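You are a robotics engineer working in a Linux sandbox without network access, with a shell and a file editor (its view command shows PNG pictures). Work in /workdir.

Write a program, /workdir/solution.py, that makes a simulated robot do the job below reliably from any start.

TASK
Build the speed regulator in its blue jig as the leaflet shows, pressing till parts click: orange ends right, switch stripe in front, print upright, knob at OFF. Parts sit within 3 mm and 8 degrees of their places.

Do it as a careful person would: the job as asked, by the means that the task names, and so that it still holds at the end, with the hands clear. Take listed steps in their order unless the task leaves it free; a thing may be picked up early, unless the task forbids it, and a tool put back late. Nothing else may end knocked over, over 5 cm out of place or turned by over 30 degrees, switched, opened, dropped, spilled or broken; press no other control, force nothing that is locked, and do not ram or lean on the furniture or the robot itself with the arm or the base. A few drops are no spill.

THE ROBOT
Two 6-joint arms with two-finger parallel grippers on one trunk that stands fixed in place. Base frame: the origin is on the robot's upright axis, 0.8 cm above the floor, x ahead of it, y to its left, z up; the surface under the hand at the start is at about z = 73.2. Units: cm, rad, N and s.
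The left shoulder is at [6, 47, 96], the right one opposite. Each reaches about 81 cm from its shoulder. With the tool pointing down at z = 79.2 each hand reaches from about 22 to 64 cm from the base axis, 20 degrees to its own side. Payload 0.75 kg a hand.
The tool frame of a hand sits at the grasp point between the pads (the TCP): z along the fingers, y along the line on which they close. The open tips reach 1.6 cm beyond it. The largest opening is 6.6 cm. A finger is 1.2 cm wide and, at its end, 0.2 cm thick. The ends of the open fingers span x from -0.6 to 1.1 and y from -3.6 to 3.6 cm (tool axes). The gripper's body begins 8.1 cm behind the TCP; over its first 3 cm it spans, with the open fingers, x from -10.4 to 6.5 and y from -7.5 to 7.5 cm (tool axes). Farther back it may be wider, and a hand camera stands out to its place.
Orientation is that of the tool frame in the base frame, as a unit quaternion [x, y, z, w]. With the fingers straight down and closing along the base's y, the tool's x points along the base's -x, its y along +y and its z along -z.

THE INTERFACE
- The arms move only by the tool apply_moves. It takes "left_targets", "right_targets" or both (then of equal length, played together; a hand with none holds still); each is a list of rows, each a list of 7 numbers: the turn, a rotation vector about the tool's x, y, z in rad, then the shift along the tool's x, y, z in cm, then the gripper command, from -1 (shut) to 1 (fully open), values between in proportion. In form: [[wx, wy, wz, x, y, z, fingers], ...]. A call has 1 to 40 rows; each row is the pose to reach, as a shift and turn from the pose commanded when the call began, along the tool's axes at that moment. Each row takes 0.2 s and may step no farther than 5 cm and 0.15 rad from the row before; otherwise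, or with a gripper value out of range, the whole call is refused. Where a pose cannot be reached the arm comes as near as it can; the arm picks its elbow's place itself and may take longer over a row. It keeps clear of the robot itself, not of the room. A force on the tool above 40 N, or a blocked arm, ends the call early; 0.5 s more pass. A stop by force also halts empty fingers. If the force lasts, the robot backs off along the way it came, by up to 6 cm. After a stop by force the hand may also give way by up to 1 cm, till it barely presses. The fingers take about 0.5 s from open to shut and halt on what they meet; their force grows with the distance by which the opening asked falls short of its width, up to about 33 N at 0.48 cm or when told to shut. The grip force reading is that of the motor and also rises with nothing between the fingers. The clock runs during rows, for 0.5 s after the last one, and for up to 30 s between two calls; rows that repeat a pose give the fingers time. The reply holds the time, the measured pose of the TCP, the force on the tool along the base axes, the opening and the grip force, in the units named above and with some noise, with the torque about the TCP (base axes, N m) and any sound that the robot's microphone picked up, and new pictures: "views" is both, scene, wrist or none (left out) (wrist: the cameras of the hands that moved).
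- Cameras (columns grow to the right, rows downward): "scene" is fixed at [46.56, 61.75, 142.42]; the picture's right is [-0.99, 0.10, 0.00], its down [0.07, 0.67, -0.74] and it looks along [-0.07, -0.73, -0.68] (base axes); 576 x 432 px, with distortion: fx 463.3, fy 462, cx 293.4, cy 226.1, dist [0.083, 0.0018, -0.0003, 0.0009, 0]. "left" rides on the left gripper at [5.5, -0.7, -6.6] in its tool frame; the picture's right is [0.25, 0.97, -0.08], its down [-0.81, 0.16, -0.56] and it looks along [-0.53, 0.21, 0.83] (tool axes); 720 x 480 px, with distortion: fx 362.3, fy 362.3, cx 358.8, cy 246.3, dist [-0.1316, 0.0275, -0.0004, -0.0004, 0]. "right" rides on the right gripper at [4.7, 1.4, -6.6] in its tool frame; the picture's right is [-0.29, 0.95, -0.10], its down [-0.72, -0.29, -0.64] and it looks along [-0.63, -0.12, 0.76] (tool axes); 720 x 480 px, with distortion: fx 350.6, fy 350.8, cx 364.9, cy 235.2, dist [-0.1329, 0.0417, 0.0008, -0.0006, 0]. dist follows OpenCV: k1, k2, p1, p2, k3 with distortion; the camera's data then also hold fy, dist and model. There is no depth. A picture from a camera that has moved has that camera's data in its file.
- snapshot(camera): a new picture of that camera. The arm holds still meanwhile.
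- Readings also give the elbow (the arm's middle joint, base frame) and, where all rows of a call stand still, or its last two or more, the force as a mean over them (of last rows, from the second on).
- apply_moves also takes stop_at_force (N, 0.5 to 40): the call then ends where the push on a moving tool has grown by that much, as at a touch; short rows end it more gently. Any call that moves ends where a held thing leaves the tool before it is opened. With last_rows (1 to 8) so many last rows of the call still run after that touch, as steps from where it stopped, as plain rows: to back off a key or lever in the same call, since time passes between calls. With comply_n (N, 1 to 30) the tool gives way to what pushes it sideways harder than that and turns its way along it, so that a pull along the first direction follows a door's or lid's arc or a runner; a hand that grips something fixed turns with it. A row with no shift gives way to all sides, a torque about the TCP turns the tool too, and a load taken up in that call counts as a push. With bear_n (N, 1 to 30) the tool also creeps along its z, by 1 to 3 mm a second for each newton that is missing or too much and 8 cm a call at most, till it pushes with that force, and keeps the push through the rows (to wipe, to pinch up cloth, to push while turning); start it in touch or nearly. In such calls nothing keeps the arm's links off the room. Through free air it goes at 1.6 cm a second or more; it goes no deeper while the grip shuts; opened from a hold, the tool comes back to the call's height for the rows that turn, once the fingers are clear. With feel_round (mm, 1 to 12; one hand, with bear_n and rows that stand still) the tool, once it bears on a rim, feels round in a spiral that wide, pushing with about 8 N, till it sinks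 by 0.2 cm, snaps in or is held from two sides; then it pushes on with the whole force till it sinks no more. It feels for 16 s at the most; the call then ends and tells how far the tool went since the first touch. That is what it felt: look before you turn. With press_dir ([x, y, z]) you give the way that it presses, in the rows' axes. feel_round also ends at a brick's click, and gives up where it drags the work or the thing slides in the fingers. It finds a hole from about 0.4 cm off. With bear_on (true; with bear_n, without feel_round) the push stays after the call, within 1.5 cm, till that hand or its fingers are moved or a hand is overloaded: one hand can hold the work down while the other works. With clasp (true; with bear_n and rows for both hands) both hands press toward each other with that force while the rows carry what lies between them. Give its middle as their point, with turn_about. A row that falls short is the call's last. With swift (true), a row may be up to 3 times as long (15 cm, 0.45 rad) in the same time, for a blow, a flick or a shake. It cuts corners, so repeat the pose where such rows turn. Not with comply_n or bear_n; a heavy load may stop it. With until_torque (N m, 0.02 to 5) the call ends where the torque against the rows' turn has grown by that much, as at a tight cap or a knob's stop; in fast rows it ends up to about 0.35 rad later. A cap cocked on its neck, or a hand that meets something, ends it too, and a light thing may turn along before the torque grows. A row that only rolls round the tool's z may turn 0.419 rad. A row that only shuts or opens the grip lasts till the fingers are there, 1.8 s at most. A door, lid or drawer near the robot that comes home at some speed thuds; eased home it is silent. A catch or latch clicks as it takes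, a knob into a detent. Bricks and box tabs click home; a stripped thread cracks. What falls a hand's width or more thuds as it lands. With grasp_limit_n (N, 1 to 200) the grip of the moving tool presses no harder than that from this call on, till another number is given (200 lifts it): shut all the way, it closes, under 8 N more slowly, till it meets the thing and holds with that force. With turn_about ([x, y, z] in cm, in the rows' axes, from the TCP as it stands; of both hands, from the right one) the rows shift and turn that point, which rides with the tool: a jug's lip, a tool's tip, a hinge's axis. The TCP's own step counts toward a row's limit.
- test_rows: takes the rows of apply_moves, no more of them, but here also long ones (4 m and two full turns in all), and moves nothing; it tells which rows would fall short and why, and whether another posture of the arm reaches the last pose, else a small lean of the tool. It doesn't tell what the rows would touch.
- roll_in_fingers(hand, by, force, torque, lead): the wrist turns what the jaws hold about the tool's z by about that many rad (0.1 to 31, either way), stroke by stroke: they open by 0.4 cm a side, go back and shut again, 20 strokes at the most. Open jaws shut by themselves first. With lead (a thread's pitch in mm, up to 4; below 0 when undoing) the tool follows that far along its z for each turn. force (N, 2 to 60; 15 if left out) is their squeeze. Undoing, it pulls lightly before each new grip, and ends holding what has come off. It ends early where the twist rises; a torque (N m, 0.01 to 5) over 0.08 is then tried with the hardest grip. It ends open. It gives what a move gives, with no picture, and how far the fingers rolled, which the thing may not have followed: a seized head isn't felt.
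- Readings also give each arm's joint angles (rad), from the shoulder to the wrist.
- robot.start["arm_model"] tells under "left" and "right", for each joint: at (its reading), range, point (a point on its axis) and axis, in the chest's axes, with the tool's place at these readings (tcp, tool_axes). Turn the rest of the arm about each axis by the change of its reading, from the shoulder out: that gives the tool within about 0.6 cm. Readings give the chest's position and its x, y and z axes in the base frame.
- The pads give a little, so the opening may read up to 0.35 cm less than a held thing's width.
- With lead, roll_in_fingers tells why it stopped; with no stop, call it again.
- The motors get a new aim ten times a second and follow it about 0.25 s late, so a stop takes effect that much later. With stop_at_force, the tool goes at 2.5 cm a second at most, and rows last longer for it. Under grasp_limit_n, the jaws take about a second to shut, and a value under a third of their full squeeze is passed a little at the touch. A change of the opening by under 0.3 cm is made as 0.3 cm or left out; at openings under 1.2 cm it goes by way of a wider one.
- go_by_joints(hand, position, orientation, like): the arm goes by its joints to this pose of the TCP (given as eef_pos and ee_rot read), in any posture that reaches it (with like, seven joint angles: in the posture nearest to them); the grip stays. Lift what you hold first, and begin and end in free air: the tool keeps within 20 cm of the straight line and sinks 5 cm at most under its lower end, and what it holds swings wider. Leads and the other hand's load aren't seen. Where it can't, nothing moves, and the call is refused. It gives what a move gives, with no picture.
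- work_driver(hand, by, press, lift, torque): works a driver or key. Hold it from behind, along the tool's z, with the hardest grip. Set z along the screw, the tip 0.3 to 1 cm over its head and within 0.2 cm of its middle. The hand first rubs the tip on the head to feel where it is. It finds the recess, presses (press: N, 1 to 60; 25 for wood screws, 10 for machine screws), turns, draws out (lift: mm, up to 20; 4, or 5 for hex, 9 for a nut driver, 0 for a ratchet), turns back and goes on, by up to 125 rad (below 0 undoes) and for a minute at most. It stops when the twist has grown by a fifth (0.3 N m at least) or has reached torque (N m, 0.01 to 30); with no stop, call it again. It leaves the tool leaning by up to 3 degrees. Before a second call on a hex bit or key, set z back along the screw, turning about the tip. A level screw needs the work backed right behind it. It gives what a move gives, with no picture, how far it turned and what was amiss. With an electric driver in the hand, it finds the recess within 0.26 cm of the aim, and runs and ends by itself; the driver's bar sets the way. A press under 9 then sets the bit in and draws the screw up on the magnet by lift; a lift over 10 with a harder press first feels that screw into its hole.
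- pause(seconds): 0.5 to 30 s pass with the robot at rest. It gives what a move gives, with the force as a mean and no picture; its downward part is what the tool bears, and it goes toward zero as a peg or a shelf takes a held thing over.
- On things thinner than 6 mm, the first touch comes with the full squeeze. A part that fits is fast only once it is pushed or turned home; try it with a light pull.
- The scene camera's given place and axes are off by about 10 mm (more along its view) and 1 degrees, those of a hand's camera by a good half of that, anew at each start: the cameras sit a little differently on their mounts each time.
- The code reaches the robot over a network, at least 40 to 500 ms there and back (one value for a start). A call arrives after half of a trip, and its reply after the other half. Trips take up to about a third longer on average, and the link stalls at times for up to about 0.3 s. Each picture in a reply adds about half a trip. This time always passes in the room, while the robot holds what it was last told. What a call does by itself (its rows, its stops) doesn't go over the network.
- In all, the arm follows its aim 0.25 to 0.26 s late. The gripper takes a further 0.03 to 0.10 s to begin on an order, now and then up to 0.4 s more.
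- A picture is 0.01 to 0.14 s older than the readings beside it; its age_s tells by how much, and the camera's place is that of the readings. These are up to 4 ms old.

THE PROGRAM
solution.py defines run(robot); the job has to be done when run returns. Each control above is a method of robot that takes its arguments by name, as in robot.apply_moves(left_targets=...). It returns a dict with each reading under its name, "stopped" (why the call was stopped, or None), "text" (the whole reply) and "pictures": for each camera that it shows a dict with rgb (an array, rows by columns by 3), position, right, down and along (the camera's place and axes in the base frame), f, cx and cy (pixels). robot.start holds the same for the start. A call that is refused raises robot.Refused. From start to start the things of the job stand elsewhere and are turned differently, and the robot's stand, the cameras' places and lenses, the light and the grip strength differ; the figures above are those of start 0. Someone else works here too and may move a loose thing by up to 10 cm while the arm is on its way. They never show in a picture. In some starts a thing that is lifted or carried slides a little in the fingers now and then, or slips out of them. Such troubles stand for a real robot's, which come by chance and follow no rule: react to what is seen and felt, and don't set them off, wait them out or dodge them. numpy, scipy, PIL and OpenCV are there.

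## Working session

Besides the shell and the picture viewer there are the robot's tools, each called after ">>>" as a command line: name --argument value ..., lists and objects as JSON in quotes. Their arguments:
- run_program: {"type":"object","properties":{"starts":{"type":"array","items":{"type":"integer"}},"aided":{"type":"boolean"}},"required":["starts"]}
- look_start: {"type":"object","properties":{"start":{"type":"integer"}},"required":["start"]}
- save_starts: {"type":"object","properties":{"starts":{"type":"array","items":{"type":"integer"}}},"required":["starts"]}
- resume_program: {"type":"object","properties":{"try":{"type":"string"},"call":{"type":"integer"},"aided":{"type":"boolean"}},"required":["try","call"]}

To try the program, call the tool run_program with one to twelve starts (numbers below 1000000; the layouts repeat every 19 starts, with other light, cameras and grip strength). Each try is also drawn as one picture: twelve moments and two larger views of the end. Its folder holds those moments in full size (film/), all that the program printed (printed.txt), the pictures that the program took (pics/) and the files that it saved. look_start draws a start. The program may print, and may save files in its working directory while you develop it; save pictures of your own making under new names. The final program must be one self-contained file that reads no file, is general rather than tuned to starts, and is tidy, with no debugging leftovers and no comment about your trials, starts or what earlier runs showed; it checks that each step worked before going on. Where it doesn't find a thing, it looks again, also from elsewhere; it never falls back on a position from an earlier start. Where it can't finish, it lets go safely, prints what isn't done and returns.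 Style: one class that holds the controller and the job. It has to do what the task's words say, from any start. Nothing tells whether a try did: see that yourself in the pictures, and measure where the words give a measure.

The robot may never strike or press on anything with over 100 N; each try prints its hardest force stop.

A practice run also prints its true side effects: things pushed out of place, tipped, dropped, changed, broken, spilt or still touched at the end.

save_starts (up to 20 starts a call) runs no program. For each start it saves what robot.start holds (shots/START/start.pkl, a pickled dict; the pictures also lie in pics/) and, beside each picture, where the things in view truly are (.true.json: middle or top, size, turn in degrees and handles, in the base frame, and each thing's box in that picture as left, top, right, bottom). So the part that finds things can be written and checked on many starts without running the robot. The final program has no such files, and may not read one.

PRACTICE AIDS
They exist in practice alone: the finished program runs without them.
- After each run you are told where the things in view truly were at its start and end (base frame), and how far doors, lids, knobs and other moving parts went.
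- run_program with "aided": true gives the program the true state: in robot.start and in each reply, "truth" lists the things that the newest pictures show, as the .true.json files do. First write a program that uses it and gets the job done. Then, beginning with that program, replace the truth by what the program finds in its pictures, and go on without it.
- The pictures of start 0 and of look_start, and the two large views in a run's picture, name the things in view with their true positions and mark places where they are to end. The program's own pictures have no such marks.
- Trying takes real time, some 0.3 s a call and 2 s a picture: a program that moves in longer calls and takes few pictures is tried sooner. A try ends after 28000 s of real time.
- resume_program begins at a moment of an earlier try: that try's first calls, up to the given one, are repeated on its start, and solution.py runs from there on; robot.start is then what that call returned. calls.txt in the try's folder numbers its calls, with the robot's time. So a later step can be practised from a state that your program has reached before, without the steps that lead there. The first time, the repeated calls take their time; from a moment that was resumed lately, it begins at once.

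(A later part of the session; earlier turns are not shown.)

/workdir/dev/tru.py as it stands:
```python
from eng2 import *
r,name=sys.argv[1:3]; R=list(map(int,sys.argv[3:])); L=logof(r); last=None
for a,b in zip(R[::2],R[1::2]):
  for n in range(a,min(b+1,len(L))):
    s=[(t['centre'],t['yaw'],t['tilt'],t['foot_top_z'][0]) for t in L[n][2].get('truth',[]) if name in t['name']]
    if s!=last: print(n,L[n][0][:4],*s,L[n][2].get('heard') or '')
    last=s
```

```bash
cd /workdir/dev; export OMP_NUM_THREADS=1 OPENBLAS_NUM_THREADS=1; for s in 230 235; do echo == $s; awk '/PLAN cover/{p=1} /PLAN knob/{p=0} p' ../runs/026_start$s/trace.txt | grep -v '\.track' | head -48 | cut -c1-150; python3 tru.py 026_start$s board 330 600 | head -8; done
```

```text
== 230
384 PLAN cover at[36.32 28.66 1.20] up[.00 .00 1.00] z[.00 -.00] yaw 60 left cost 1.4 w 5.6 lean 4 seat
386   track cover True 0.96 0.86 1.00 [.0 -.1 -.2][-.02 -.02 .05]
388   track jig None 0.46 0.65 0.15 [.2 -.4 -.1][.00 -.04 -.04]
388   track cover True 0.96 0.85 1.00 [.2 .0 -.1][-.01 .00 .03]
389   descend x1  [.01 .12 .02]
390     nudge tipz 0.85 [-.10 .11 -.47] F [-1 -1 2] w 6.59
391     grip tipz 0.83  F [-1 -1 3] w 5.47
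392   load 0.94 [.6 -.1 .1][-.00 .01 .04] -> [.4 -.1 .1][.01 .01 .01] 
394    !! TESTDROP row 27 [.0 .4 .1][-.12 .06 2.19] w 0.45
396   load 0.29 [1.7 -18.1 .1][.61 .06 -.24] -> [1.3 -18.0 .2][.60 .05 -.23] 
396   track board None 0.09 -0.49 0.28 [.0 .1 .1][-.07 -.04 -.01]
398   descend x2 BLOCKED [.40 -.32 .89]
399   load 0.34 [2.1 -11.5 -.3][.22 -.00 -.50] -> [2.0 -12.1 -.3][.25 -.00 -.42] 
399   track board None 0.09 -0.53 0.18 [-.3 -.1 .3][-.03 -.10 -.12]
401   load 0.47 [-1.6 -7.5 6.4][.52 -.14 -.74] -> [-1.5 -7.9 6.2][.54 -.14 -.67] 
402   descend x1  [-.06 .28 -.31]
403   load 0.35 [-2.7 -12.7 4.1][-.09 -.11 -.31] -> [-2.8 -12.8 3.9][-.07 -.12 -.29] 
404   descend x1 BLOCKED [-.49 .65 -.52]
405   load 0.37 [-.1 -.2 2.7][.00 -.06 -.08] -> [-.5 -.7 1.8][.04 -.07 -.03] 
407   load 0.68 [3.5 7.7 4.1][.27 .08 -.22] -> [3.6 7.5 3.8][.28 .06 -.18] 
408   descend x1  [.06 -.06 .11]
409   load 0.92 [-.8 .8 1.1][-.02 .05 -.10] -> [.1 .4 .6][-.00 .03 -.01] 
410     nudge z 0.44 [.08 -.06 -.46] F [-3 2 1] w 0.47
411     nudge z 0.28 [.06 -.05 -.15] F [-2 2 4] w 0.47
413     grip z 0.27  F [-1 1 0] w 6.55
414 PLAN cover at[33.09 17.36 1.20] up[-.00 .00 1.00] z[-.00 -.00] yaw 31 left cost 1.4 w 5.6 lean 4 seat
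416   track cover True 0.92 0.84 1.00 [.2 -.2 2.1][-.03 -.04 .05]
418   track cover True 0.93 0.82 1.00 [.1 -.0 -.0][-.03 -.02 .03]
419   descend x1  [.09 .01 -.03]
420     nudge tipz 0.97 [.02 .04 -.30] F [0 -1 1] w 6.55
421     grip tipz 0.94  F [-1 1 2] w 5.47
422   load 0.90 [.1 -.1 .2][-.03 -.00 .06] -> [.1 -.1 .2][-.01 .00 .01] 
425   load 0.89 [.0 -.1 .0][-.02 -.00 .04] -> [.0 -.1 .0][-.01 .00 .01] 
426   descend x1  [.03 .01 .01]
427   load 0.92 [-.1 .0 .0][-.01 -.00 .03] -> [-.0 .0 .0][-.00 -.00 .01] 
428     nudge [-.1 -.0 .1][.03 .04 .45] [.02 -.02 -.48] F [0 -1 1] w 5.47
429     nudge [-.1 .0 .2][.02 .06 .19] [.01 .01 -.25] F [2 -1 2] w 5.47
430     nudge [-.1 -.0 .2][.04 .08 .16] [.02 -.01 -.03] F [-2 1 5] w 5.47
432    !! None {'heard': 'snap'} w 5.47
432   press True 13/-.02 18/-.13 [-.0 -.2 .1][.05 .06 .03] [-2 1 18]
432   press True  [-.0 -.2 .1][.05 .06 .03] [-2 1 18]
434     grip [.2 -.0 .0][-.03 .11 .02]  F [4 -3 -2] w 6.48
437   track cover True 0.95 0.92 0.99 [.3 .1 -.1][-.04 -.02 .09]
437  CHECK cover None True [.3 -.1 .0][.02 .03 .08]
330 appl ([51.7, 16.4, 75.6], -77.0, 0, 74.7) 
354 appl ([51.8, 16.4, 75.6], -77.0, 0, 74.7) 
355 appl ([51.8, 16.3, 75.6], -77.0, 0, 74.7) 
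378 appl ([51.9, 16.2, 75.6], -76.0, 0, 74.7) 
381 appl ([51.9, 16.3, 75.6], -76.0, 0, 74.7) 
394 appl ([51.8, 16.3, 75.6], -76.0, 0, 74.7) 
395 appl ([38.0, 12.5, 73.9], -60.0, 0, 73.0) 
397 appl ([38.1, 12.2, 73.9], -59.0, 0, 73.0) 
== 235
337 PLAN cover at[61.97 -25.63 1.20] up[-.00 .00 1.00] z[-.00 -.00] yaw -113 right cost 1.7 w 5.6 lean -4 seat
339   track cover True 0.92 0.65 1.00 [-.1 .0 -.0][-.01 -.01 -.03]
341   track cover True 0.94 0.57 0.96 [-.1 .0 .0][-.02 -.01 -.04]
344   descend x3  [-.02 .09 -.14]
345     nudge tipz 0.96 [-.01 .00 -.20] F [-0 -0 1] w 6.56
346     grip tipz 0.96  F [-10 -2 3] w 5.48
347   load 0.85 [.2 .0 -.1][-.03 -.00 .01] -> [.1 .0 -.1][-.03 -.00 .01] 
350   load 0.75 [-.0 .0 -.0][-.00 -.00 -.00] -> [-.0 .0 -.0][-.00 -.00 -.00] 
353    !! TESTDROP row 1 [-.0 -.1 -.5][.06 .18 1.90] w 0.44
353   descend x3 BLOCKED [.16 -.10 1.00]
355   SLID 0.18 [.7 18.1 .8][-.54 .06 -.21] -> [.0 .0 .0][.00 .00 .00] 
355   track board None 0.00 -0.86 0.23 [.0 .0 .1][-.02 -.00 .00]
357   descend x2 BLOCKED [.42 .39 1.16]
358   load 0.26 [-2.9 28.6 1.7][-.46 .03 .37] -> [-2.8 28.5 1.6][-.46 .02 .38] 
358   track board None 0.01 -0.83 0.23 [.0 .0 .1][-.05 -.00 .02]
360   load 0.63 [-3.7 15.8 1.5][-.73 .05 -.68] -> [-3.5 15.9 1.5][-.73 .03 -.63] 
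361   descend x1 BLOCKED [.54 .26 .61]
362   load 0.61 [-.6 9.1 4.8][-.11 -.01 -.10] -> [-.6 9.3 4.7][-.11 -.01 -.08] 
364   load 0.66 [4.5 12.7 -.2][-.56 .20 -.24] -> [4.3 12.7 -.2][-.56 .19 -.23] 
365   descend x1 BLOCKED [-.07 .22 1.36]
366   load 0.64 [2.0 1.0 -3.1][.02 .06 -.13] -> [1.9 1.2 -3.1][.01 .06 -.11] 
368     grip z 2.13  F [1 -0 5] w 6.6
369 PLAN cover at[32.91 -14.74 1.20] up[.00 -.00 1.00] z[-.00 -.00] yaw -93 right cost 1.6 w 5.6 lean -4 seat
371   track board None 0.09 -2.83 0.22 [-.1 -.1 .1][-.04 .03 .07]
371   track cover True 0.88 0.60 1.00 [.1 .0 5.6][.22 .05 .07]
373   track cover True 0.89 0.57 0.90 [-.2 .0 .0][.04 .00 .05]
374   descend x1  [.04 .09 .15]
375     nudge tipz 0.78 [-.06 -.12 -.67] F [1 1 1] w 6.6
376     grip tipz 0.77  F [0 0 10] w 5.48
377   load 0.87 [-.4 -.1 -.4][.01 -.01 .08] -> [-.3 -.1 -.4][-.02 -.01 .04] 
380   load 0.73 [.1 .1 -.0][.03 -.00 .04] -> [.1 .1 -.0][.01 .00 .01] 
383   descend x3  [.06 .04 .00]
384   load 0.84 [.1 -.0 -.0][.02 -.00 .02] -> [.1 -.0 -.0][.01 -.00 .01] 
385     nudge [.4 .1 .0][-.05 .08 .54] [.03 -.01 -.37] F [1 1 1] w 5.48
386     nudge [.3 .1 .1][-.04 .03 .21] [-.05 .00 -.33] F [-3 -3 4] w 5.48
387     nudge [.4 .2 .1][-.10 .05 .20] [.03 .05 -.01] F [-3 -1 5] w 5.48
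388    !! None {'heard': 'snap'} w 5.48
388   press True 12/-.13 [.2 .2 .1][-.06 -.01 .07] [-5 -7 9]
388   press True  [.2 .2 .1][-.06 -.01 .07] [-5 -7 9]
390     grip [.2 .5 .2][-.15 -.02 .09]  F [5 2 -0] w 6.48
393   track cover True 0.94 0.88 0.94 [-.2 -.2 .2][.08 -.07 .04]
393  CHECK cover None True [.1 .1 .3][-.00 -.08 .09]
330 appl ([51.6, -8.5, 77.6], -104.0, 0, 76.6) 
332 appl ([51.6, -8.5, 77.5], -104.0, 0, 76.6) snap
333 appl ([51.6, -8.5, 77.6], -104.0, 0, 76.6) 
334 appl ([51.6, -8.5, 77.6], -104.0, 0, 76.7) 
352 appl ([51.6, -8.6, 77.5], -103.0, 0, 76.6) 
353 appl ([51.7, -8.6, 77.6], -104.0, 1, 76.7) 
354 appl ([38.2, -4.7, 75.8], -119.0, 0, 74.9) 
356 appl ([38.6, -4.7, 75.8], -120.0, 0, 74.9) 
```

```bash
cd /workdir && ls src dev && cat build.sh && wc -l src/*.py && cat src/l_consts.py src/m_class.py src/n_map.py src/o_move.py
```

```text
dev:
base.py
cand.py
cmdd.py
col.py
ctl.py
ctl0.py
dbg.py
desc.py
desc2.py
det.py
drops.py
ed.py
eng.py
eng2.py
expl.py
fin.py
fing.pkl
fing.py
fitm.py
he_005_start1.npy
he_005_start12.npy
he_005_start16.npy
he_005_start2.npy
he_005_start9.npy
jc.py
jigs.json
jigs.py
kin.pkl
kin.py
kinfit.py
lay.py
laytab.py
leaf.py
lg.py
mklay.py
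mod.py
mont.py
par.json
pl.py
pm.py
pose_backplate.pkl
pose_blue.pkl
pose_board.pkl
pose_cover.pkl
pose_jig.pkl
pose_knob.pkl
pose_red.pkl
pose_switch.pkl
pose_yellow.pkl
pr.py
pt.py
pt2.py
rec.py
rep.py
sm.sh
st.py
sv.py
t.py
t1.py
t2.py
t3.py
t4.py
t5.py
t6.py
tru.py
x_base.py
x_survey.py

src:
a_geom.py
b_solid.py
c_parts.py
d_vision.py
e_arm.py
f_find.py
g_plan.py
l_consts.py
m_class.py
n_map.py
o_move.py
p_see.py
q_plan.py
r_job.py
z_run.py
#!/bin/bash
# build.sh [dev-file ...]: concatenates src and the given dev pieces into solution.py
cd /workdir; cat src/*.py > solution.py
for f in "$@"; do cat dev/$f.py >> solution.py; done
python3 -m py_compile solution.py && wc -l solution.py; rm -rf __pycache__
   76 src/a_geom.py
   59 src/b_solid.py
  147 src/c_parts.py
  269 src/d_vision.py
   99 src/e_arm.py
  233 src/f_find.py
   78 src/g_plan.py
   18 src/l_consts.py
   26 src/m_class.py
   78 src/n_map.py
  173 src/o_move.py
  268 src/p_see.py
  117 src/q_plan.py
  244 src/r_job.py
    2 src/z_run.py
 1887 total
# ---------------------------------------------------------------- the controller and the job

OPEN = 6.6
TAKING_GAP, LEAVING_GAP = 1.4, 0.9      # how much wider than a part the fingers open on the table and at a seat
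TIGHT_GAP = 0.5                         # the same for a part that lies close to something
SUNK = 0.29                             # a part higher than this above its seat stands on a rim
RIGHTING = 1.4                          # the hand can turn a part by this much from table to table
TABLE_HEIGHT = 73.8                     # a first guess; the cameras measure it
PAD = slide(*TIP) @ slide(z=-0.4)       # where the fingers bear on a part, in the tool frame
PRESS_REACH = np.array([0, 0.06, 0, 0, 0, 0])       # how far a full press aims beyond the joints' angles
RUN_UP = np.array([4, 4, 9, 5, 5, 4]) / 1000        # the least turn that takes up a joint's slack
FEELING = [(0, 0)] * 3 + [(0, 0.12), (0, -0.12), (0.12, 0), (-0.12, 0)]      # where a part is offered to its seat
# Things in the order in which they are looked for, with the least merit of a find.
LEAST_MERIT = {"jig": 0.3, "cover": 0.36, "backplate": 0.33, "board": 0.15, "red capacitor": 0.38,
               "yellow capacitor": 0.38, "blue capacitor": 0.4, "switch": 0.24, "knob": 0.3}
FIELD = np.array(list(itertools.product(np.arange(27, 73, 2), np.arange(-48, 49, 2), [1.0])))


class RegulatorBuilder:
    """Keeps a map of the bench and of the arms' errors, moves the arms and builds the regulator."""

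    def __init__(self, robot):
        self.robot = robot
        self.x, self.sigma, self.covariance = np.zeros(0), np.zeros(0), np.zeros((0, 0))
        self.sightings = []
        self.table = self.frame(None, slide(z=TABLE_HEIGHT), (0, 0, 0, 0, 0, 1.5))
        self.arms = [self.new_arm(hand) for hand in ("left", "right")]
        self.things = {k.name: Record(**vars(k), frame=None, state="lost", clicked=False, sure=False, prints=[],
                                      last_seen=(45, 0), false_finds=[]) for k in (JIG, *PARTS)}
        self.jig, *self.parts = self.things.values()
        self.leaflet, self.racks, self.work = None, [], None

    def new_arm(self, hand):
        start = self.robot.start
        geo = arm_geometry(start, hand)
        q = read_joints(geo, start, hand)
        mount = inv(forward(geo, q)[0]) @ as_view(start["pictures"][hand]).given
        return Record(name=hand, geo=geo, q=q, aim=q.copy(), way=np.zeros(6), opening=OPEN,
                      width=start[hand + "_grip_width"], told_mount=mount, mount=mount, held=None, parked=False,
                      force=np.zeros(3), setbacks=[],
                      base=self.frame(None, slide(*geo.shoulder), (0.004,) * 3 + (0.2,) * 3),
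                      offsets=self.unknowns([0.04] * 6), sag=self.unknowns([0, 0.001, 0.002, 0.01, 0.01, 0.01]),
                      flange=self.unknowns([0.008] * 3 + [0.1] * 3))

    # ------------------------------------------------------------ the map: one fit over all sightings

    def unknowns(self, sigma):
        """Adds unknowns, zero for now with these standard deviations, and tells where they stand."""
        sigma = np.maximum(sigma, 1e-5)
        at = len(self.x) + np.arange(len(sigma))
        self.x, self.sigma = np.append(self.x, 0 * sigma), np.append(self.sigma, sigma)
        self.covariance = np.pad(self.covariance, (0, len(sigma)))
        self.covariance[at, at] = sigma ** 2
        return at

    def frame(self, parent, nominal, sigma):
        """An uncertain pose in its parent frame, or without a parent in the base frame."""
        return Record(parent=parent, nominal=nominal, at=self.unknowns(sigma))

    def chain(self, frame):
        """A frame's pose, the unknowns that it rests on, and the motion that each of them gives it."""
        T, at, motions = self.chain(frame.parent) if frame.parent else (np.eye(4), frame.at[:0], np.zeros((6, 0)))
        x = self.x[frame.at]
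        T = T @ frame.nominal @ slide(*x[3:])
        return T @ spin(*x[:3]), np.concatenate([at, frame.at]), np.hstack([motions, adjoint(T)])

    def tool_chain(self, arm, q, torques):
        B, at, motions = self.chain(arm.base)
        B = B @ slide(*-arm.geo.shoulder)
        T, points, axes = forward(arm.geo, q + self.x[arm.offsets] + self.x[arm.sag] * torques)
        joints = adjoint(B) @ np.vstack([axes.T, np.cross(points, axes).T])
        return (B @ T @ to_pose(self.x[arm.flange]), np.concatenate([at, arm.offsets, arm.sag, arm.flange]),
                np.hstack([motions, joints, joints * torques, adjoint(B @ T)]))

    def camera_chain(self, shot):
        T, at, motions = self.tool_chain(shot.arm, shot.q, shot.torques)
        return (T @ to_pose(self.x[shot.at]) @ shot.arm.mount, np.concatenate([at, shot.at]),
                np.hstack([motions, adjoint(T)]))

    def seen_from(self, shot, frame, camera=None):
        """A frame's pose in a shot's camera, with its unknowns and their motions in that frame."""
        T, at, motions = self.chain(frame)
        C, camera_at, camera_motions = camera or self.camera_chain(shot)
        return inv(C) @ T, np.concatenate([at, camera_at]), adjoint(inv(T)) @ np.hstack([motions, -camera_motions])

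    def where(self, thing):
        return self.tool(thing.holder) @ thing.in_hand if thing.state == "held" else self.chain(thing.frame)[0]

    def tool(self, arm):
        """Where the fingers truly are."""
        return self.tool_chain(arm, arm.q, weight_torques(*forward(arm.geo, arm.q)))[0]

    def level(self):
        return self.chain(self.table)[0][2, 3]

    def joints_for(self, arm, T):
        """Joint readings at which the fingers are truly at T (one pose or a stack)."""
        B = self.chain(arm.base)[0] @ slide(*-arm.geo.shoulder)
        q = backward(arm.geo, inv(B) @ T @ inv(to_pose(self.x[arm.flange]))) - self.x[arm.offsets]
        return q - self.x[arm.sag] * weight_torques(*forward(arm.geo, q)) if q.ndim == 1 else q

    def note(self, shot, thing, fit):
        root, bias = evidence(fit, thing.radius)
        self.sightings.append(Record(shot=shot, frame=thing.frame, back=inv(fit.T), root=root, bias=bias, misfit=0.0))

    def solve(self, rounds=2, doubt=1.0):
        """Gauss-Newton steps on all unknowns; with doubt 1 a sighting far off counts for next to nothing."""
        for _ in range(rounds):
            H, slope, cameras = np.diag(self.sigma ** -2.0), self.x / self.sigma ** 2, {}
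            for s in self.sightings:
                if id(s.shot) not in cameras:
                    cameras[id(s.shot)] = self.camera_chain(s.shot)
                T, at, motions = self.seen_from(s.shot, s.frame, cameras[id(s.shot)])
                errors, J = s.root @ to_six(s.back @ T) + s.bias, s.root @ motions
                s.misfit = errors @ errors
                weight = (1 + s.misfit / 20) ** -doubt
                H[np.ix_(at, at)] += weight * J.T @ J
                slope[at] += weight * J.T @ errors
            scale = np.outer(self.sigma, self.sigma)
            self.covariance = np.linalg.inv(H * scale) * scale
            self.x = self.x - self.covariance @ slope

    # ------------------------------------------------------------ moving

    def listen(self, reply):
        """Notes whether the part in work has been heard to click home or to come out again."""
        heard = str(reply.get("heard"))
        if self.work and self.work.clicks:
            self.work.clicked = "snap" in heard or "click" in heard or (self.work.clicked and "pop" not in heard)
        return reply

    def send(self, arm, aims, opening=None):
        """Plays joint aims as rows; False if the robot ended the move early."""
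        arm.opening = arm.opening if opening is None else min(opening, OPEN)
        for first in range(0, len(aims), 40):
            batch = aims[first:first + 40]
            origin = inv(forward(arm.geo, arm.aim)[0])
            rows = [[*map(float, to_six(origin @ forward(arm.geo, q)[0])), float(2 * arm.opening / OPEN - 1)]
                    for q in batch]
            reply = self.listen(self.robot.apply_moves(**{arm.name + "_targets": rows}))
            arm.q, arm.aim = read_joints(arm.geo, reply, arm.name), batch[-1]
            arm.width, arm.force = reply[arm.name + "_grip_width"], np.array(reply[arm.name + "_force"])
            if reply["stopped"] or "out of reach" in reply["text"]:
                arm.aim = arm.q.copy()
                return False
        return True

    def follow(self, arm, path, opening=None, trust=1.0):
        """Goes along joint angles, aiming ahead of each joint by as much as it trails.

        Where the arm ends tells anew what it has been told; trust is how much that counts."""
        aims, turned = [arm.aim], arm.q
        for q in path:
            moved = np.abs(q - turned) > 0.001
            arm.way, turned = np.where(moved, np.sign(q - turned), arm.way), np.where(moved, q, turned)
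            aims += joint_steps(arm.geo, aims[-1], q + trailing(arm.geo, q, arm.way))
        done = self.send(arm, aims[1:] + aims[-1:], opening)
        if done:
            arm.aim = arm.aim + trust * (arm.q + trailing(arm.geo, arm.q, arm.way) - arm.aim)
        return done

    def line(self, arm, start, goal, step=3.0):
        """Joint angles that take the tool straight from the joint angles start to the pose goal."""
        end = self.joints_for(arm, goal)
        a, b = forward(arm.geo, start)[0][:3, 3], forward(arm.geo, end)[0][:3, 3]
        count = int(max(norm(b - a) / step, np.abs(end - start).max() / 0.11)) + 1
        path = []
        for t in np.arange(1, count) / count:
            q = start + t * (end - start)
            T = forward(arm.geo, q)[0]
            T[:3, 3] = a + t * (b - a)
            straight = backward(arm.geo, T)
            path.append(straight if joint_room(arm.geo, straight) > 0 and np.abs(straight - q).max() < 1 else q)
        return path + [end]

    def obstacles(self, but=None):
        things = [(t.form, self.where(t)) for t in self.things.values() if t is not but and t.frame]
        return things + self.racks + self.leaflets()

    def leaflets(self):
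        if self.leaflet is None:
            return []
        x, y, heading = self.leaflet
        return [(LEAFLET, slide(x, y, self.level()) @ spin(z=heading))]

    def clearance(self, arm, poses, opening, but=None, load=None):
        """For each tool pose, the room that is left round the hand and the load's points."""
        points, room = hand_points(opening, arm.mount[:3, 3])
        if load is not None:
            points, room = np.vstack([points, load]), np.append(room, np.zeros(len(load)))
        return (distances(carry_all(poses, points), self.obstacles(but), self.level()) - room).min(-1)

    def load_points(self, arm):
        """Points over the box of what the hand holds, in the tool frame."""
        if not arm.held:
            return np.zeros((0, 3))
        low, high = arm.held.form.corners.min(0), arm.held.form.corners.max(0)
        ticks = [np.linspace(a, b, int(b - a) + 2) for a, b in zip(low, high)]
        return carry(arm.held.in_hand, list(itertools.product(*ticks)))

    def travel(self, arm, goal, opening=None):
        """Goes up, over whatever is in the way and down to goal, with the other hand out of the way."""
        for other in self.arms:
            if other is not arm:
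                self.park(other)
        arm.parked = False
        return self.cross(arm, goal, opening)

    def cross(self, arm, goal, opening):
        here, load = self.tool(arm), self.load_points(arm)
        lowest = [carry(T, [TIP, *load])[:, 2].min() - self.level() for T in (here, goal)]
        routes = []
        for inward, height in itertools.product((0, 6, 12), (3.5, 5, 6.5, 8, 11, 15)):
            up, over = (slide(z=max(height - low, 0)) @ T for low, T in zip(lowest, (here, goal)))
            stops = [slide(x=-inward) @ T for T in (up, over) if inward and T[0, 3] > 45] + [over]
            rise = self.line(arm, arm.q, up, 1.5)
            across = rise[-1:]
            for T in stops:
                across += self.line(arm, across[-1], T, 2.5)
            dense = np.linspace(across[:-1], across[1:], 3, endpoint=False).reshape(-1, 6)
            poses = np.array([self.tool_chain(arm, q, 0)[0] for q in dense])
            room = self.clearance(arm, poses, arm.width if arm.held else OPEN, arm.held, load).min()
            routes.append((room, rise + across + self.line(arm, across[-1], goal, 1.5)))
            if room > 1.4:
                break
        return self.follow(arm, max(routes, key=lambda route: route[0])[1], opening)

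    def station(self, arm, x, y, height, lean=0.0, heading=0.0):
        """A tool pose over the arm's own side of the bench."""
        side = np.sign(arm.geo.shoulder[1])
        return slide(x, side * y, self.level() + height) @ spin(z=side * heading) @ spin(y=np.pi - lean)

    def park(self, arm):
        if not arm.parked:
            arm.parked = self.cross(arm, self.station(arm, 30, 42, 24), OPEN)

    def descend(self, arm, goal, point, tolerance, opening=None):
        """Comes down to goal, every joint from one side, till the tool's point is within tolerance sideways.

        False if something is in the way."""
        end, top = self.joints_for(arm, goal), self.joints_for(arm, slide(z=1.2) @ goal)
        top = end - np.sign(end - top) * np.maximum(np.abs(end - top), RUN_UP)
        deeper = 0.0
        for attempt in range(8):
            trust = max(1 / (attempt + 1.6), 0.3)
            if not self.follow(arm, [top, top, *np.linspace(top, end, 5)], opening, trust) or self.work.clicked:
                return False
            miss = carry(self.tool(arm), point) - carry(goal, point)
            if attempt and miss[2] > 0.25 and miss[2] + deeper > 1:
                return False
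            if norm(miss * (1, 1, 0.25)) < tolerance * (1 + attempt / 6) and miss[2] < 0.4:
                break
            deeper += trust * miss[2]
        return True

    def rise(self, arm, height):
        return self.follow(arm, self.line(arm, arm.q, slide(z=height) @ self.tool(arm), 0.6))

    def nudge(self, arm, shift, step=0.25):
        """Carries the aim on by a short shift (base axes); against a stop the arm presses only lightly."""
        change = self.joints_for(arm, slide(*shift) @ self.tool(arm)) - arm.q
        count = int(norm(np.array(shift)) / step) + 1
        return self.send(arm, [arm.aim + change * min(k / count, 1) for k in range(1, count + 2)])

    def lower(self, arm, depth):
        """Sinks by depth in short stages, ending at the first one that the tool doesn't follow."""
        stages = int(depth / 0.5) + 1
        for _ in range(stages):
            before = carry(self.tool(arm), TIP)[2]
            if not self.nudge(arm, -UP * depth / stages) or before - carry(self.tool(arm), TIP)[2] < 0.45 * depth / stages:
                break

    def grip(self, arm, opening):
        return self.send(arm, [arm.aim] * 4, opening)

    def lead_for(self, arm, point, force):
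        """How far beyond the joints their aims must lie for the tool's point to press with a force (base axes)."""
        T, _, motions = self.tool_chain(arm, arm.q, 0)
        joints = motions[:, 6:12].T
        return (np.cross(joints[:, :3], carry(T, point)) + joints[:, 3:]) @ force / 100 / STIFFNESS

    def press(self, arm, point, most):
        """Presses straight down, ever harder, till something has clicked or the force reads most."""
        lead, force = self.lead_for(arm, point, -UP), 0.0
        while not self.work.clicked and norm(arm.force) < most and force < 1.6 * most:
            more = np.clip((most - norm(arm.force)) / 2, 3, 7)
            force += more
            if not self.send(arm, [arm.aim + lead * more * share for share in (0.5, 1, 1)]):
                break

    def relax(self, arm):
        """Takes the push off, leaving the arm where it is."""
        arm.way = arm.way * (PRESS_REACH == 0)
        self.send(arm, list(np.linspace(arm.aim, arm.q + trailing(arm.geo, arm.q, arm.way), 4)))
```

```bash
cd /workdir && cat src/p_see.py src/q_plan.py
```

```text
    # ------------------------------------------------------------ seeing

    def picture(self, arm):
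        view = as_view(self.listen(self.robot.snapshot(camera=arm.name))["pictures"][arm.name])
        q = backward(arm.geo, view.given @ inv(arm.told_mount))
        view.shot = Record(arm=arm, q=q, torques=weight_torques(*forward(arm.geo, q)),
                           at=self.unknowns([0.0015] * 3 + [0.025] * 3))
        view.fingers, view.paper = fingers(arm.width), paper_map(view)
        return self.refresh(view)

    def refresh(self, view):
        """Brings a view's camera up to date with the map."""
        view.camera = self.camera_chain(view.shot)[0]
        view.up = view.camera[2, :3]
        view.blinds = [(view.fingers, inv(view.shot.arm.mount))]
        view.blinds += [(form, inv(view.camera) @ W) for form, W in self.leaflets()]
        return view

    def bodies(self, view, but):
        """The known things that may show in a view, as (shape, pose in its camera)."""
        shown = []
        for thing in self.things.values():
            if thing is not but and thing.state != "lost":
                T = inv(view.camera) @ self.where(thing)
                if T[2, 3] > 1 and (np.abs(T[:2, 3]) - 2 * thing.radius < 0.6 * T[2, 3] * view.size / view.f).all():
                    shown.append((thing.form, T))
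        return shown

    def track(self, view, thing):
        """Measures a thing where the map expects it: True if it is there, False if not, None if hidden."""
        T, at, motions = self.seen_from(self.refresh(view).shot, thing.frame)
        if T[2, 3] < 3:
            return None
        known = self.bodies(view, thing)
        others = [*view.blinds, *known]
        line = outline(view, thing.form, T, others, most=150)
        if len(line.points) * line.spacing < (50 if thing.small else 150):
            return None
        spread = 4 * motions @ self.covariance[np.ix_(at, at)] @ motions.T + np.linalg.inv(certainty(0.01, 0.06))
        sway = edge_errors(view, line, T, 0)[1]
        reach = min(1.5 * np.sqrt(np.einsum("ni,ij,nj->n", sway, spread, sway).max()), 70)
        starts = [T] + ([S for _, S in shifts(view, thing.form, T, reach, others)] if reach > 6 else [])
        reaches = (14, 8, 5, 3, 2) if reach > 20 and not thing.small else (5, 3, 2, 2)
        fit = max((refine(view, thing.form, S, np.linalg.inv(spread), others, reaches, T) for S in starts),
                  key=lambda fit: fit.score * np.sqrt(fit.length))
        fit.agreement, fit.shown = agreement(view, thing.form, fit.T, known)
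        thing.fit = fit
        if ((fit.score > 0.35 and fit.score * fit.agreement > 0.4 * LEAST_MERIT[thing.name] and fit.shown > 0.25)
                or (fit.score > (0.7 if thing.state == "loose" and fit.agreement < 0.5 else 0.5) and fit.length > 200)):
            self.note(view.shot, thing, fit)
            if reach > 8:
                self.solve(2, 0.5)
            return True
        return False if fit.shown > 0.5 and fit.agreement < 0.3 else None

    def track_load(self, view):
        """Measures how the held part sits in the fingers; False if that is no longer known exactly.

        The picture tells little about a small part, so it is taken to sit as it was gripped till it moves."""
        arm, part = view.shot.arm, view.shot.arm.held
        if part.small and part.gripped:
            part.in_hand = part.gripped.in_hand
        T, to_pad = inv(arm.mount) @ part.in_hand, inv(part.in_hand) @ PAD
        if part.small and part.gripped and unmoved(view, part.gripped.view, part.form, T):
            return True
        rolling = np.diag([0, 0, 0.01 * (part.turns > 4), 0, 0, 0])
        steady, sliding = (np.linalg.inv(adjoint(to_pad) @ np.diag(np.square(sigma)) @ adjoint(to_pad).T + rolling)
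                           for sigma in ((0.01, 0.015, 0.01, 0.05, 0.02, 0.04), (0.03, 0.2, 0.03, 0.25, 0.04, 0.3)))
        others = [*view.blinds, *self.bodies(view, part)]
        if part.small and not part.gripped:
            fit, priors = refine(view, part.form, T, steady, others, (4, 3, 2, 2)), [steady]
        else:
            turned = [T @ to_pad @ spin(y=angle) @ inv(to_pad) for angle in np.arange(-0.36, 0.4, 0.12)]
            starts = sorted((s for S in turned for s in shifts(view, part.form, S, 30, others, 1)), key=lambda s: -s[0])
            fits = [refine(view, part.form, S, sliding, others, (5, 3, 2, 2), T) for _, S in [(0, T), *starts[:2]]]
            fit, priors = max(fits, key=lambda fit: fit.score * np.sqrt(fit.length)), [steady, sliding]
        part.fit = fit
        if fit.score < 0.25:
            return False
        root, bias = evidence(fit, part.radius)
        errors = root @ to_six(inv(T) @ fit.T) - bias
        for prior in priors:
            change = np.linalg.solve(root.T @ root + prior, root.T @ errors)
            if errors @ (errors - root @ change) < 20:
                break
        part.in_hand = part.in_hand @ to_pose(change)
        return not (part.small and part.gripped)

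    def lay(self, thing, W):
        """Enters a thing in the map as lying near the pose W."""
        if thing is self.jig:
            thing.frame = self.frame(self.table, slide(*W[:2, 3]) @ spin(z=yaw_of(W)), (0, 0, 1, 10, 10, 0))
            thing.state = "fitted"
        else:
            thing.frame, thing.state = self.frame(None, W, (0.15,) * 3 + (3,) * 3), "loose"

    def ground(self, part):
        """Ties a part that lies flat on the table or on a rack to that level."""
        W, frame = levelled(self.where(part), 0.2 / part.radius), part.frame
        upward, foot = np.abs(W[2, :3]) > 1 - 1e-6, lowest(part, W) - self.level()
        on_jig = self.jig.frame and norm(W[:2, 3] - self.where(self.jig)[:2, 3]) < self.jig.radius
        for height in (0, RACK_HEIGHT) if part.racked and not on_jig else (0,):
            if not frame.parent and upward.any() and abs(foot - height) < 0.4:
                frame.parent, frame.nominal = self.table, slide(z=height - foot - self.level()) @ W
                self.x[frame.at] = 0
                self.sigma[frame.at] = *np.where(upward, 0.2, 0.002), *np.where(upward, 0.06 if height else 0.01, 3)
                self.solve()

    def settle(self):
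        """Enters the fitted parts anew at their seats, where each has a little play."""
        for part in self.things.values():
            if part.state == "fitted" and part is not self.jig:
                base = self.things[part.base]
                part.frame = self.frame(base.frame, self.nearest_seat(part), (0.002, 0.002, 0.012, 0.04, 0.04, 0.02))

    def find(self, thing, views, faces=None, least=0.0):
        """Looks for a thing all over these views and enters it in the map, if it has the least merit."""
        fits = [fit for view in views for fit in
                search(self.refresh(view), thing, self.level(), self.bodies(view, thing), faces or thing.faces)]
        for fit in fits:
            fit.merit *= 0.75 ** sum(norm(fit.W[:2, 3] - place) < 2.5 for place in thing.false_finds)
            fit.merit *= distances(carry(fit.W, [thing.size * UP / 2]), self.racks, -np.inf)[0] > 0
        best = thing.fit = max(fits, key=lambda fit: fit.merit, default=None)
        if not best or best.merit < max(least, LEAST_MERIT[thing.name]):
            return False
        self.lay(thing, best.W)
        self.note(best.view.shot, thing, best)
        self.solve(3, 0.5)
        thing.sure = False
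        self.read_markings(best.view, thing, best.T)
        for view in sorted(views, key=lambda v: norm(v.camera[:3, 3] - best.view.camera[:3, 3]))[1:]:
            self.track(view, thing)
        self.solve()
        self.ground(thing)
        return True

    def read_markings(self, view, thing, T):
        """Turns a thing, seen at T, in the map the way that its markings show; False if they don't tell."""
        known, turn, plain = self.bodies(view, thing), np.eye(4), True
        if thing.rolls:
            tops = [(view.camera @ T @ roll)[:3, 2] for roll in thing.rolls]
            thing.prints += [(top, print_on_top(view, thing, T @ roll, [*view.blinds, *known]))
                             for top, roll in zip(tops, thing.rolls)]
            scores = np.array([sum(seen for face, seen in thing.prints if face @ top > 0.8) for top in tops])
            best = np.argmax(scores - 0.15 * np.arange(len(tops)))
            turn, plain = thing.rolls[best], scores[best] > 0.5
        if not thing.either_way and thing.name != "board" and (view.camera @ T @ turn)[2, 2] > 0.7:
            turns = [spin(z=2 * np.pi * k / thing.turns) for k in range(thing.turns)]
            about, margin = best_turn(view, thing.form, T @ turn, turns, known)
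            turn, plain = (turn @ about, plain) if margin > 0.2 else (turn, False)
        if not np.allclose(turn, np.eye(4)):
            fit = refine(view, thing.form, T @ turn, certainty(0.05, 0.3), [*view.blinds, *known], (5, 3, 2, 2))
            self.lay(thing, self.where(thing) @ turn)
            self.note(view.shot, thing, fit)
            self.solve()
        return plain

    def sweep(self, arms, interest):
        """Brings one of the arms to where most of the interest (one weight for each place of FIELD) is in sight."""
        choices = []
        for arm in arms:
            lens = as_view(self.robot.start["pictures"][arm.name])
            blinds = [(fingers(OPEN - 0.6), inv(arm.mount) @ slide(z=0.4))]
            stations = itertools.product((30, 38, 46, 54), (6, 16, 26, 36), [23], (-0.15, 0.1), (-0.5, 0, 0.5))
            poses = np.array([self.station(arm, *station) for station in stations])
            free = (joint_room(arm.geo, self.joints_for(arm, poses)) > 0.05) & (self.clearance(arm, poses, OPEN) > 2)
            here = self.tool(arm)
            for T in poses[free]:
                points = carry(inv(T @ arm.mount), FIELD + self.level() * UP)
                rays = rays_to(points)
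                sight = in_picture(lens, rays, 25) & (norm(rays) < 1.5) & (cast(rays, blinds)[0] < 0)
                sight = sight * np.clip((56 - norm(points)) / 20, 0, 0.85)
                choices.append((interest @ sight * (1 - norm(T[:3, 3] - here[:3, 3]) / 200), arm, T, sight))
        _, arm, T, sight = max(choices, key=lambda choice: choice[0])
        interest *= 1 - sight
        self.travel(arm, T, OPEN)
        return arm

    def survey(self):
        """Looks over the bench with both hands: for the fingers, the leaflet, the jig and the parts."""
        views = []
        for arm in self.arms:
            outward = FIELD[:, 1] * np.sign(arm.geo.shoulder[1])
            interest = np.interp(outward, (-20, -5, 35, 48), (0, 1, 1, 0.2))
            own = [self.picture(self.sweep([arm], interest)) for _ in range(5)]
            arm.mount = inv(max((find_fingers(v, arm.width, arm.told_mount) for v in own), key=lambda f: f.score).T)
            views += own
        self.leaflet = find_leaflet([self.refresh(v) for v in views], self.level(), (70, 0, -np.pi / 2), (16, 40, 0.7))
        for name, least in LEAST_MERIT.items():
            thing = self.things[name]
            thing.sure = self.find(thing, views, thing.faces[:1], least * (1.4 if thing.small else 1))
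            if thing.racked and thing.sure and self.where(thing)[2, 3] > self.level() + RACK_HEIGHT / 2:
                W = self.where(thing)
                self.racks.append((rack(thing.size[0]), slide(*W[:2, 3], self.level()) @ spin(z=yaw_of(W))))
        for part in self.parts:
            if part.small and not part.sure:
                self.find(part, views)
        self.leaflet = find_leaflet([self.refresh(v) for v in views], self.level(), self.leaflet, (6, 10, 0.2))

    def hunt(self, thing):
        """Looks for a lost thing, first round the place where it was last, then all over the bench."""
        interest, views = 0.02 + np.exp(-np.square(norm(FIELD[:, :2] - thing.last_seen) / 11)), []
        for attempt in range(18):
            if attempt in (0, 2, 4, 8):
                arm = self.vantage(np.append(thing.last_seen, self.level() + 2), UP, 18, views)
            else:
                arm = self.sweep(self.arms, interest)
            views.append(self.look(arm, thing)[0])
            if self.find(thing, views[-1:]):
                return
        raise RuntimeError(f"the {thing.name} is nowhere to be seen")

    def vantage(self, point, facing, distance, views):
        """Brings a hand's camera to about that distance from a point, on the facing side, apart from earlier views."""
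        choices = []
        for arm in self.arms:
            eye = arm.mount[:3, 3]
            poses = np.array([slide(*point) @ spin(z=heading) @ spin(y=np.pi + lean)
                              @ slide(*-eye - unit(TIP - eye) * (distance + more))
                              for heading in np.arange(0, 6.2, 0.35) for lean in np.arange(-0.6, 0.5, 0.2)
                              for more in (0, 3)])
            sights = unit((poses @ arm.mount)[:, :3, 3] - point)
            cost = 0.02 * self.strain(arm, poses) - np.minimum(sights @ facing, 0.8) + 0.15 * arm.parked
            cost += sum(np.exp(10 * (sights @ unit(view.camera[:3, 3] - point) - 1)) for view in views)
            cost += 2 * np.maximum(1.5 - self.clearance(arm, poses, OPEN), 0) + np.resize([0, 0.05], len(poses))
            choices.append((cost.min(), arm, poses[cost.argmin()]))
        cost, arm, T = min(choices, key=lambda choice: choice[0])
        if cost == np.inf:
            return self.sweep(self.arms, np.exp(-norm(FIELD[:, :2] - point[:2]) / 3))
        self.travel(arm, T, OPEN)
        return arm

    def examine(self, part):
        """Looks at a part from close by and from several sides, till it is plain how it lies or that it isn't there."""
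        views = []
        while not part.sure:
            W, frame = self.where(part), part.frame
            arm = self.vantage(carry(W, part.size * UP / 2), W[:3, 2], 12 + part.radius, views)
            view, found = self.look(arm, part)
            if self.find(part, [view], least=part.fit.score * part.fit.agreement + 0.05 if found else 0) or found:
                plain = self.read_markings(view, part, self.seen_from(view.shot, part.frame)[0])
                for earlier in views if part.frame is not frame else ():
                    self.track(earlier, part)
                self.solve()
                self.ground(part)
                part.sure = len(views) > 2 or (plain and bool(views or part.frame.parent))
            elif found is False or views:
                part.false_finds.append(W[:2, 3])
                part.frame, part.state, part.prints = None, "lost", []
                return
            views.append(view)

    def lose(self, thing):
        thing.last_seen, thing.false_finds = self.where(thing)[:2, 3], []
        thing.frame, thing.state, thing.prints = None, "lost", []

    def look(self, arm, part):
        """Measures the work in the jig and a part in a new picture; tells what came of the part."""
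        view = self.picture(arm)
        found = part.state == "held" and self.track_load(view)
        for thing in self.things.values():
            if thing.state == "fitted" and (not thing.small or thing.name == part.base):
                self.track(view, thing)
        if part.state == "loose":
            found = self.track(view, part)
        self.solve()
        return view, found

    # ------------------------------------------------------------ choosing hand, hold and way

    def strain(self, arm, poses, beyond=0.0):
        """How awkward tool poses are for an arm; infinite where it can't take them and rise from them."""
        q, risen = self.joints_for(arm, poses), self.joints_for(arm, slide(z=7) @ poses)
        room = np.minimum(joint_room(arm.geo, q + beyond), joint_room(arm.geo, risen))
        lean = np.arccos(np.clip(-poses[..., 2, 2], -1, 1))
        sight = poses[..., 2, :3] @ unit(TIP - arm.mount[:3, 3])
        cost = ((lean / 0.45) ** 2 + 0.4 / np.minimum(sight, -0.2) ** 2 + 0.01 / (np.abs(room) + 0.01)
                + 0.1 * np.abs(q[..., 5]) + 0.2 * q[..., 3] ** 2)
        for T in arm.setbacks:
            cost = cost + 2 * np.exp(-np.square((poses - T) * (1.5, 1.5, 1.5, 0.4)).sum((-2, -1)))
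        return np.where((room > 0) & clear_of_stand(poses), cost, np.inf)

    def effort(self, arm, part, W, options, gaps, beyond=0.0, taking=False):
        """The strain of each hold on a part at W, raised where the fingers, parted by gaps, are cramped."""
        poses = W @ np.array([hold.before if taking else hold.T for hold in options])
        widths = np.array([hold.width for hold in options])
        cost = self.strain(arm, poses, beyond) + [hold.cost for hold in options]
        for width in set(widths[cost < np.inf]):
            some = (widths == width) & (cost < np.inf)
            room = np.min([self.clearance(arm, poses[some], min(width + gap, OPEN), part) for gap in gaps], 0)
            cost[some] += np.where(room > 0.02, 0.1 / np.clip(room, 0.02, 0.5), np.inf)
        return cost

    def seats(self, part):
        """A part's poses, when fitted, in the frame of the thing that it goes on."""
        return [part.seat, part.seat @ spin(z=np.pi)] if part.either_way else [part.seat]

    def nearest_seat(self, part):
        lies = inv(self.where(self.things[part.base])) @ self.where(part)
        return max(self.seats(part), key=lambda seat: seat[:3, 0] @ lies[:3, 0])

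    def off_seat(self, part):
        """How far a part is from its seat: turn and shift."""
        return to_six(inv(self.where(self.things[part.base]) @ self.nearest_seat(part)) @ self.where(part))

    def push_for(self, part):
        """The best arm and pose to press on a part with the fingertips, if there is any."""
        options, found, W = [], [], self.where(self.things[part.base]) @ part.seat @ slide(z=0.15)
        for heading, lean in itertools.product(np.arange(24) * np.pi / 12, np.radians(np.arange(-40, 41, 5))):
            T = spin(z=heading) @ spin(y=np.pi + lean)
            point = TIP - (np.clip(5 * T[2, 0], -0.45, 0.45), 0, 0)
            options.append(Record(T=slide(z=part.push) @ T @ slide(*-point), point=point, width=part.straddle, cost=0))
        for arm in self.arms:
            cost = self.effort(arm, part, W, options, [0], 1.8 * PRESS_REACH)
            if cost.min() < np.inf:
                found.append(Record(cost=cost.min(), arm=arm, hold=options[cost.argmin()]))
        return min(found, key=lambda push: push.cost, default=None)

    def free_places(self, part):
        """Poses on the bare table where a part can be put down and taken again, and how cramped each is."""
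        places = np.array(list(itertools.product(np.arange(27 + part.radius, 56, 2.5), np.arange(-30, 31, 2.5),
                                                 [self.level()])))
        around = np.array([(r * np.cos(a), r * np.sin(a), 0.3) for a in np.arange(0, 6.2, 0.4)
                           for r in (part.radius / 2, part.radius + 1)])
        room = distances(places[:, None] + around, self.obstacles(part), -np.inf).min(1)
        headings = np.arange(12) * np.pi / 6
        stops = [slide(*place) @ spin(z=heading) for place in places[room > 1] for heading in headings]
        return np.array(stops), np.repeat(0.5 / room[room > 1], len(headings))

    def spare_place(self, arm, W):
        """A handy place to put the held part down as it lies at W, near there but not there."""
        part = arm.held
        stops, cramp = self.free_places(part)
        stops = stops @ as_laid(part, W)
        away = norm(stops[:, :2, 3] - W[:2, 3])
        cost = self.strain(arm, stops @ inv(part.in_hand)) + cramp + away / 20 + 5 * (away < 5)
        best = stops[np.argsort(cost)[:40]]
        room = self.clearance(arm, best @ inv(part.in_hand), min(part.width + TAKING_GAP, OPEN), part)
        return best[np.argmax(np.minimum(room, 0.05))]

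    def fitting(self, arm, part, seat, options):
        """The effort of pressing a part into a seat with each of these holds."""
        return self.effort(arm, part, self.where(self.things[part.base]) @ seat, options, (0, LEAVING_GAP), PRESS_REACH)

    def onward(self, part, stops):
        """The effort still to come for a part that stands at each of the stops, and for one lying on its side there."""
        options, standing, lying = holds(part, np.eye(4)), np.full(len(stops), 30.0), np.full(len(stops), 70.0)
        slanted = stops @ slide(z=0.5) @ spin(y=np.pi - RIGHTING / 2) @ slide(*-TIP)
        for arm in self.arms:
            for seat in self.seats(part):
                cost = self.fitting(arm, part, seat, options)
                for k in np.argsort(cost)[:6]:
                    standing = np.minimum(standing, cost[k] + 0.6 * self.strain(arm, stops @ options[k].T))
            if not upright(self.where(part)):
                cramped = self.clearance(arm, slanted, part.size[1] + TAKING_GAP, part) < 0.05
                lying = np.minimum(lying, 40 + self.strain(arm, slanted) + 20 * cramped)
        return standing, lying

    def plan(self, part, gap):
        """The best next move of a loose part: straight to its seat, or to a stop on the table for a new hold.

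        A toppled part is set on its foot, nearly upright so that it tips the rest of the way, or else
        laid where a hand can do that. There is no plan if the fingers, parted by gap, can't get at it."""
        W = levelled(self.where(part))
        options, plans = holds(part, W), []
        stops, cramp = self.free_places(part)
        standing, lying = self.onward(part, stops)
        for arm in self.arms:
            taking = 0.6 * self.effort(arm, part, W, options, [gap], taking=True)
            for seat in self.seats(part) if upright(W) else ():
                cost = taking + self.fitting(arm, part, seat, options)
                plans.append(Record(cost=cost.min(), arm=arm, hold=options[cost.argmin()], seat=seat, stop=None))
            handy = np.argsort(taking)[:np.isfinite(taking).sum()]
            for k, turn in itertools.product(*((handy[:60], [0]) if upright(W) else (handy, (0, -RIGHTING, RIGHTING)))):
                face = as_laid(part, levelled(W, 1) @ pose(options[k].T[:3, 1] * turn))
                cost = (taking[k] + 0.6 * self.strain(arm, stops @ face @ options[k].T) + cramp + 1.5
                        + (standing if upright(face) else lying * (1 - min(round(face[2, 2]), 0))))
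                plans += [Record(cost=cost[i], arm=arm, hold=options[k], seat=None, stop=stops[i] @ face)
                          for i in np.argsort(cost)[:30:6]]
        for plan in sorted(plans, key=lambda plan: plan.cost):
            if plan.cost < np.inf and (plan.stop is None
                                       or self.effort(plan.arm, part, plan.stop, [plan.hold], [TAKING_GAP]) < np.inf):
                return Record(**vars(plan), gap=gap)
        return None
```

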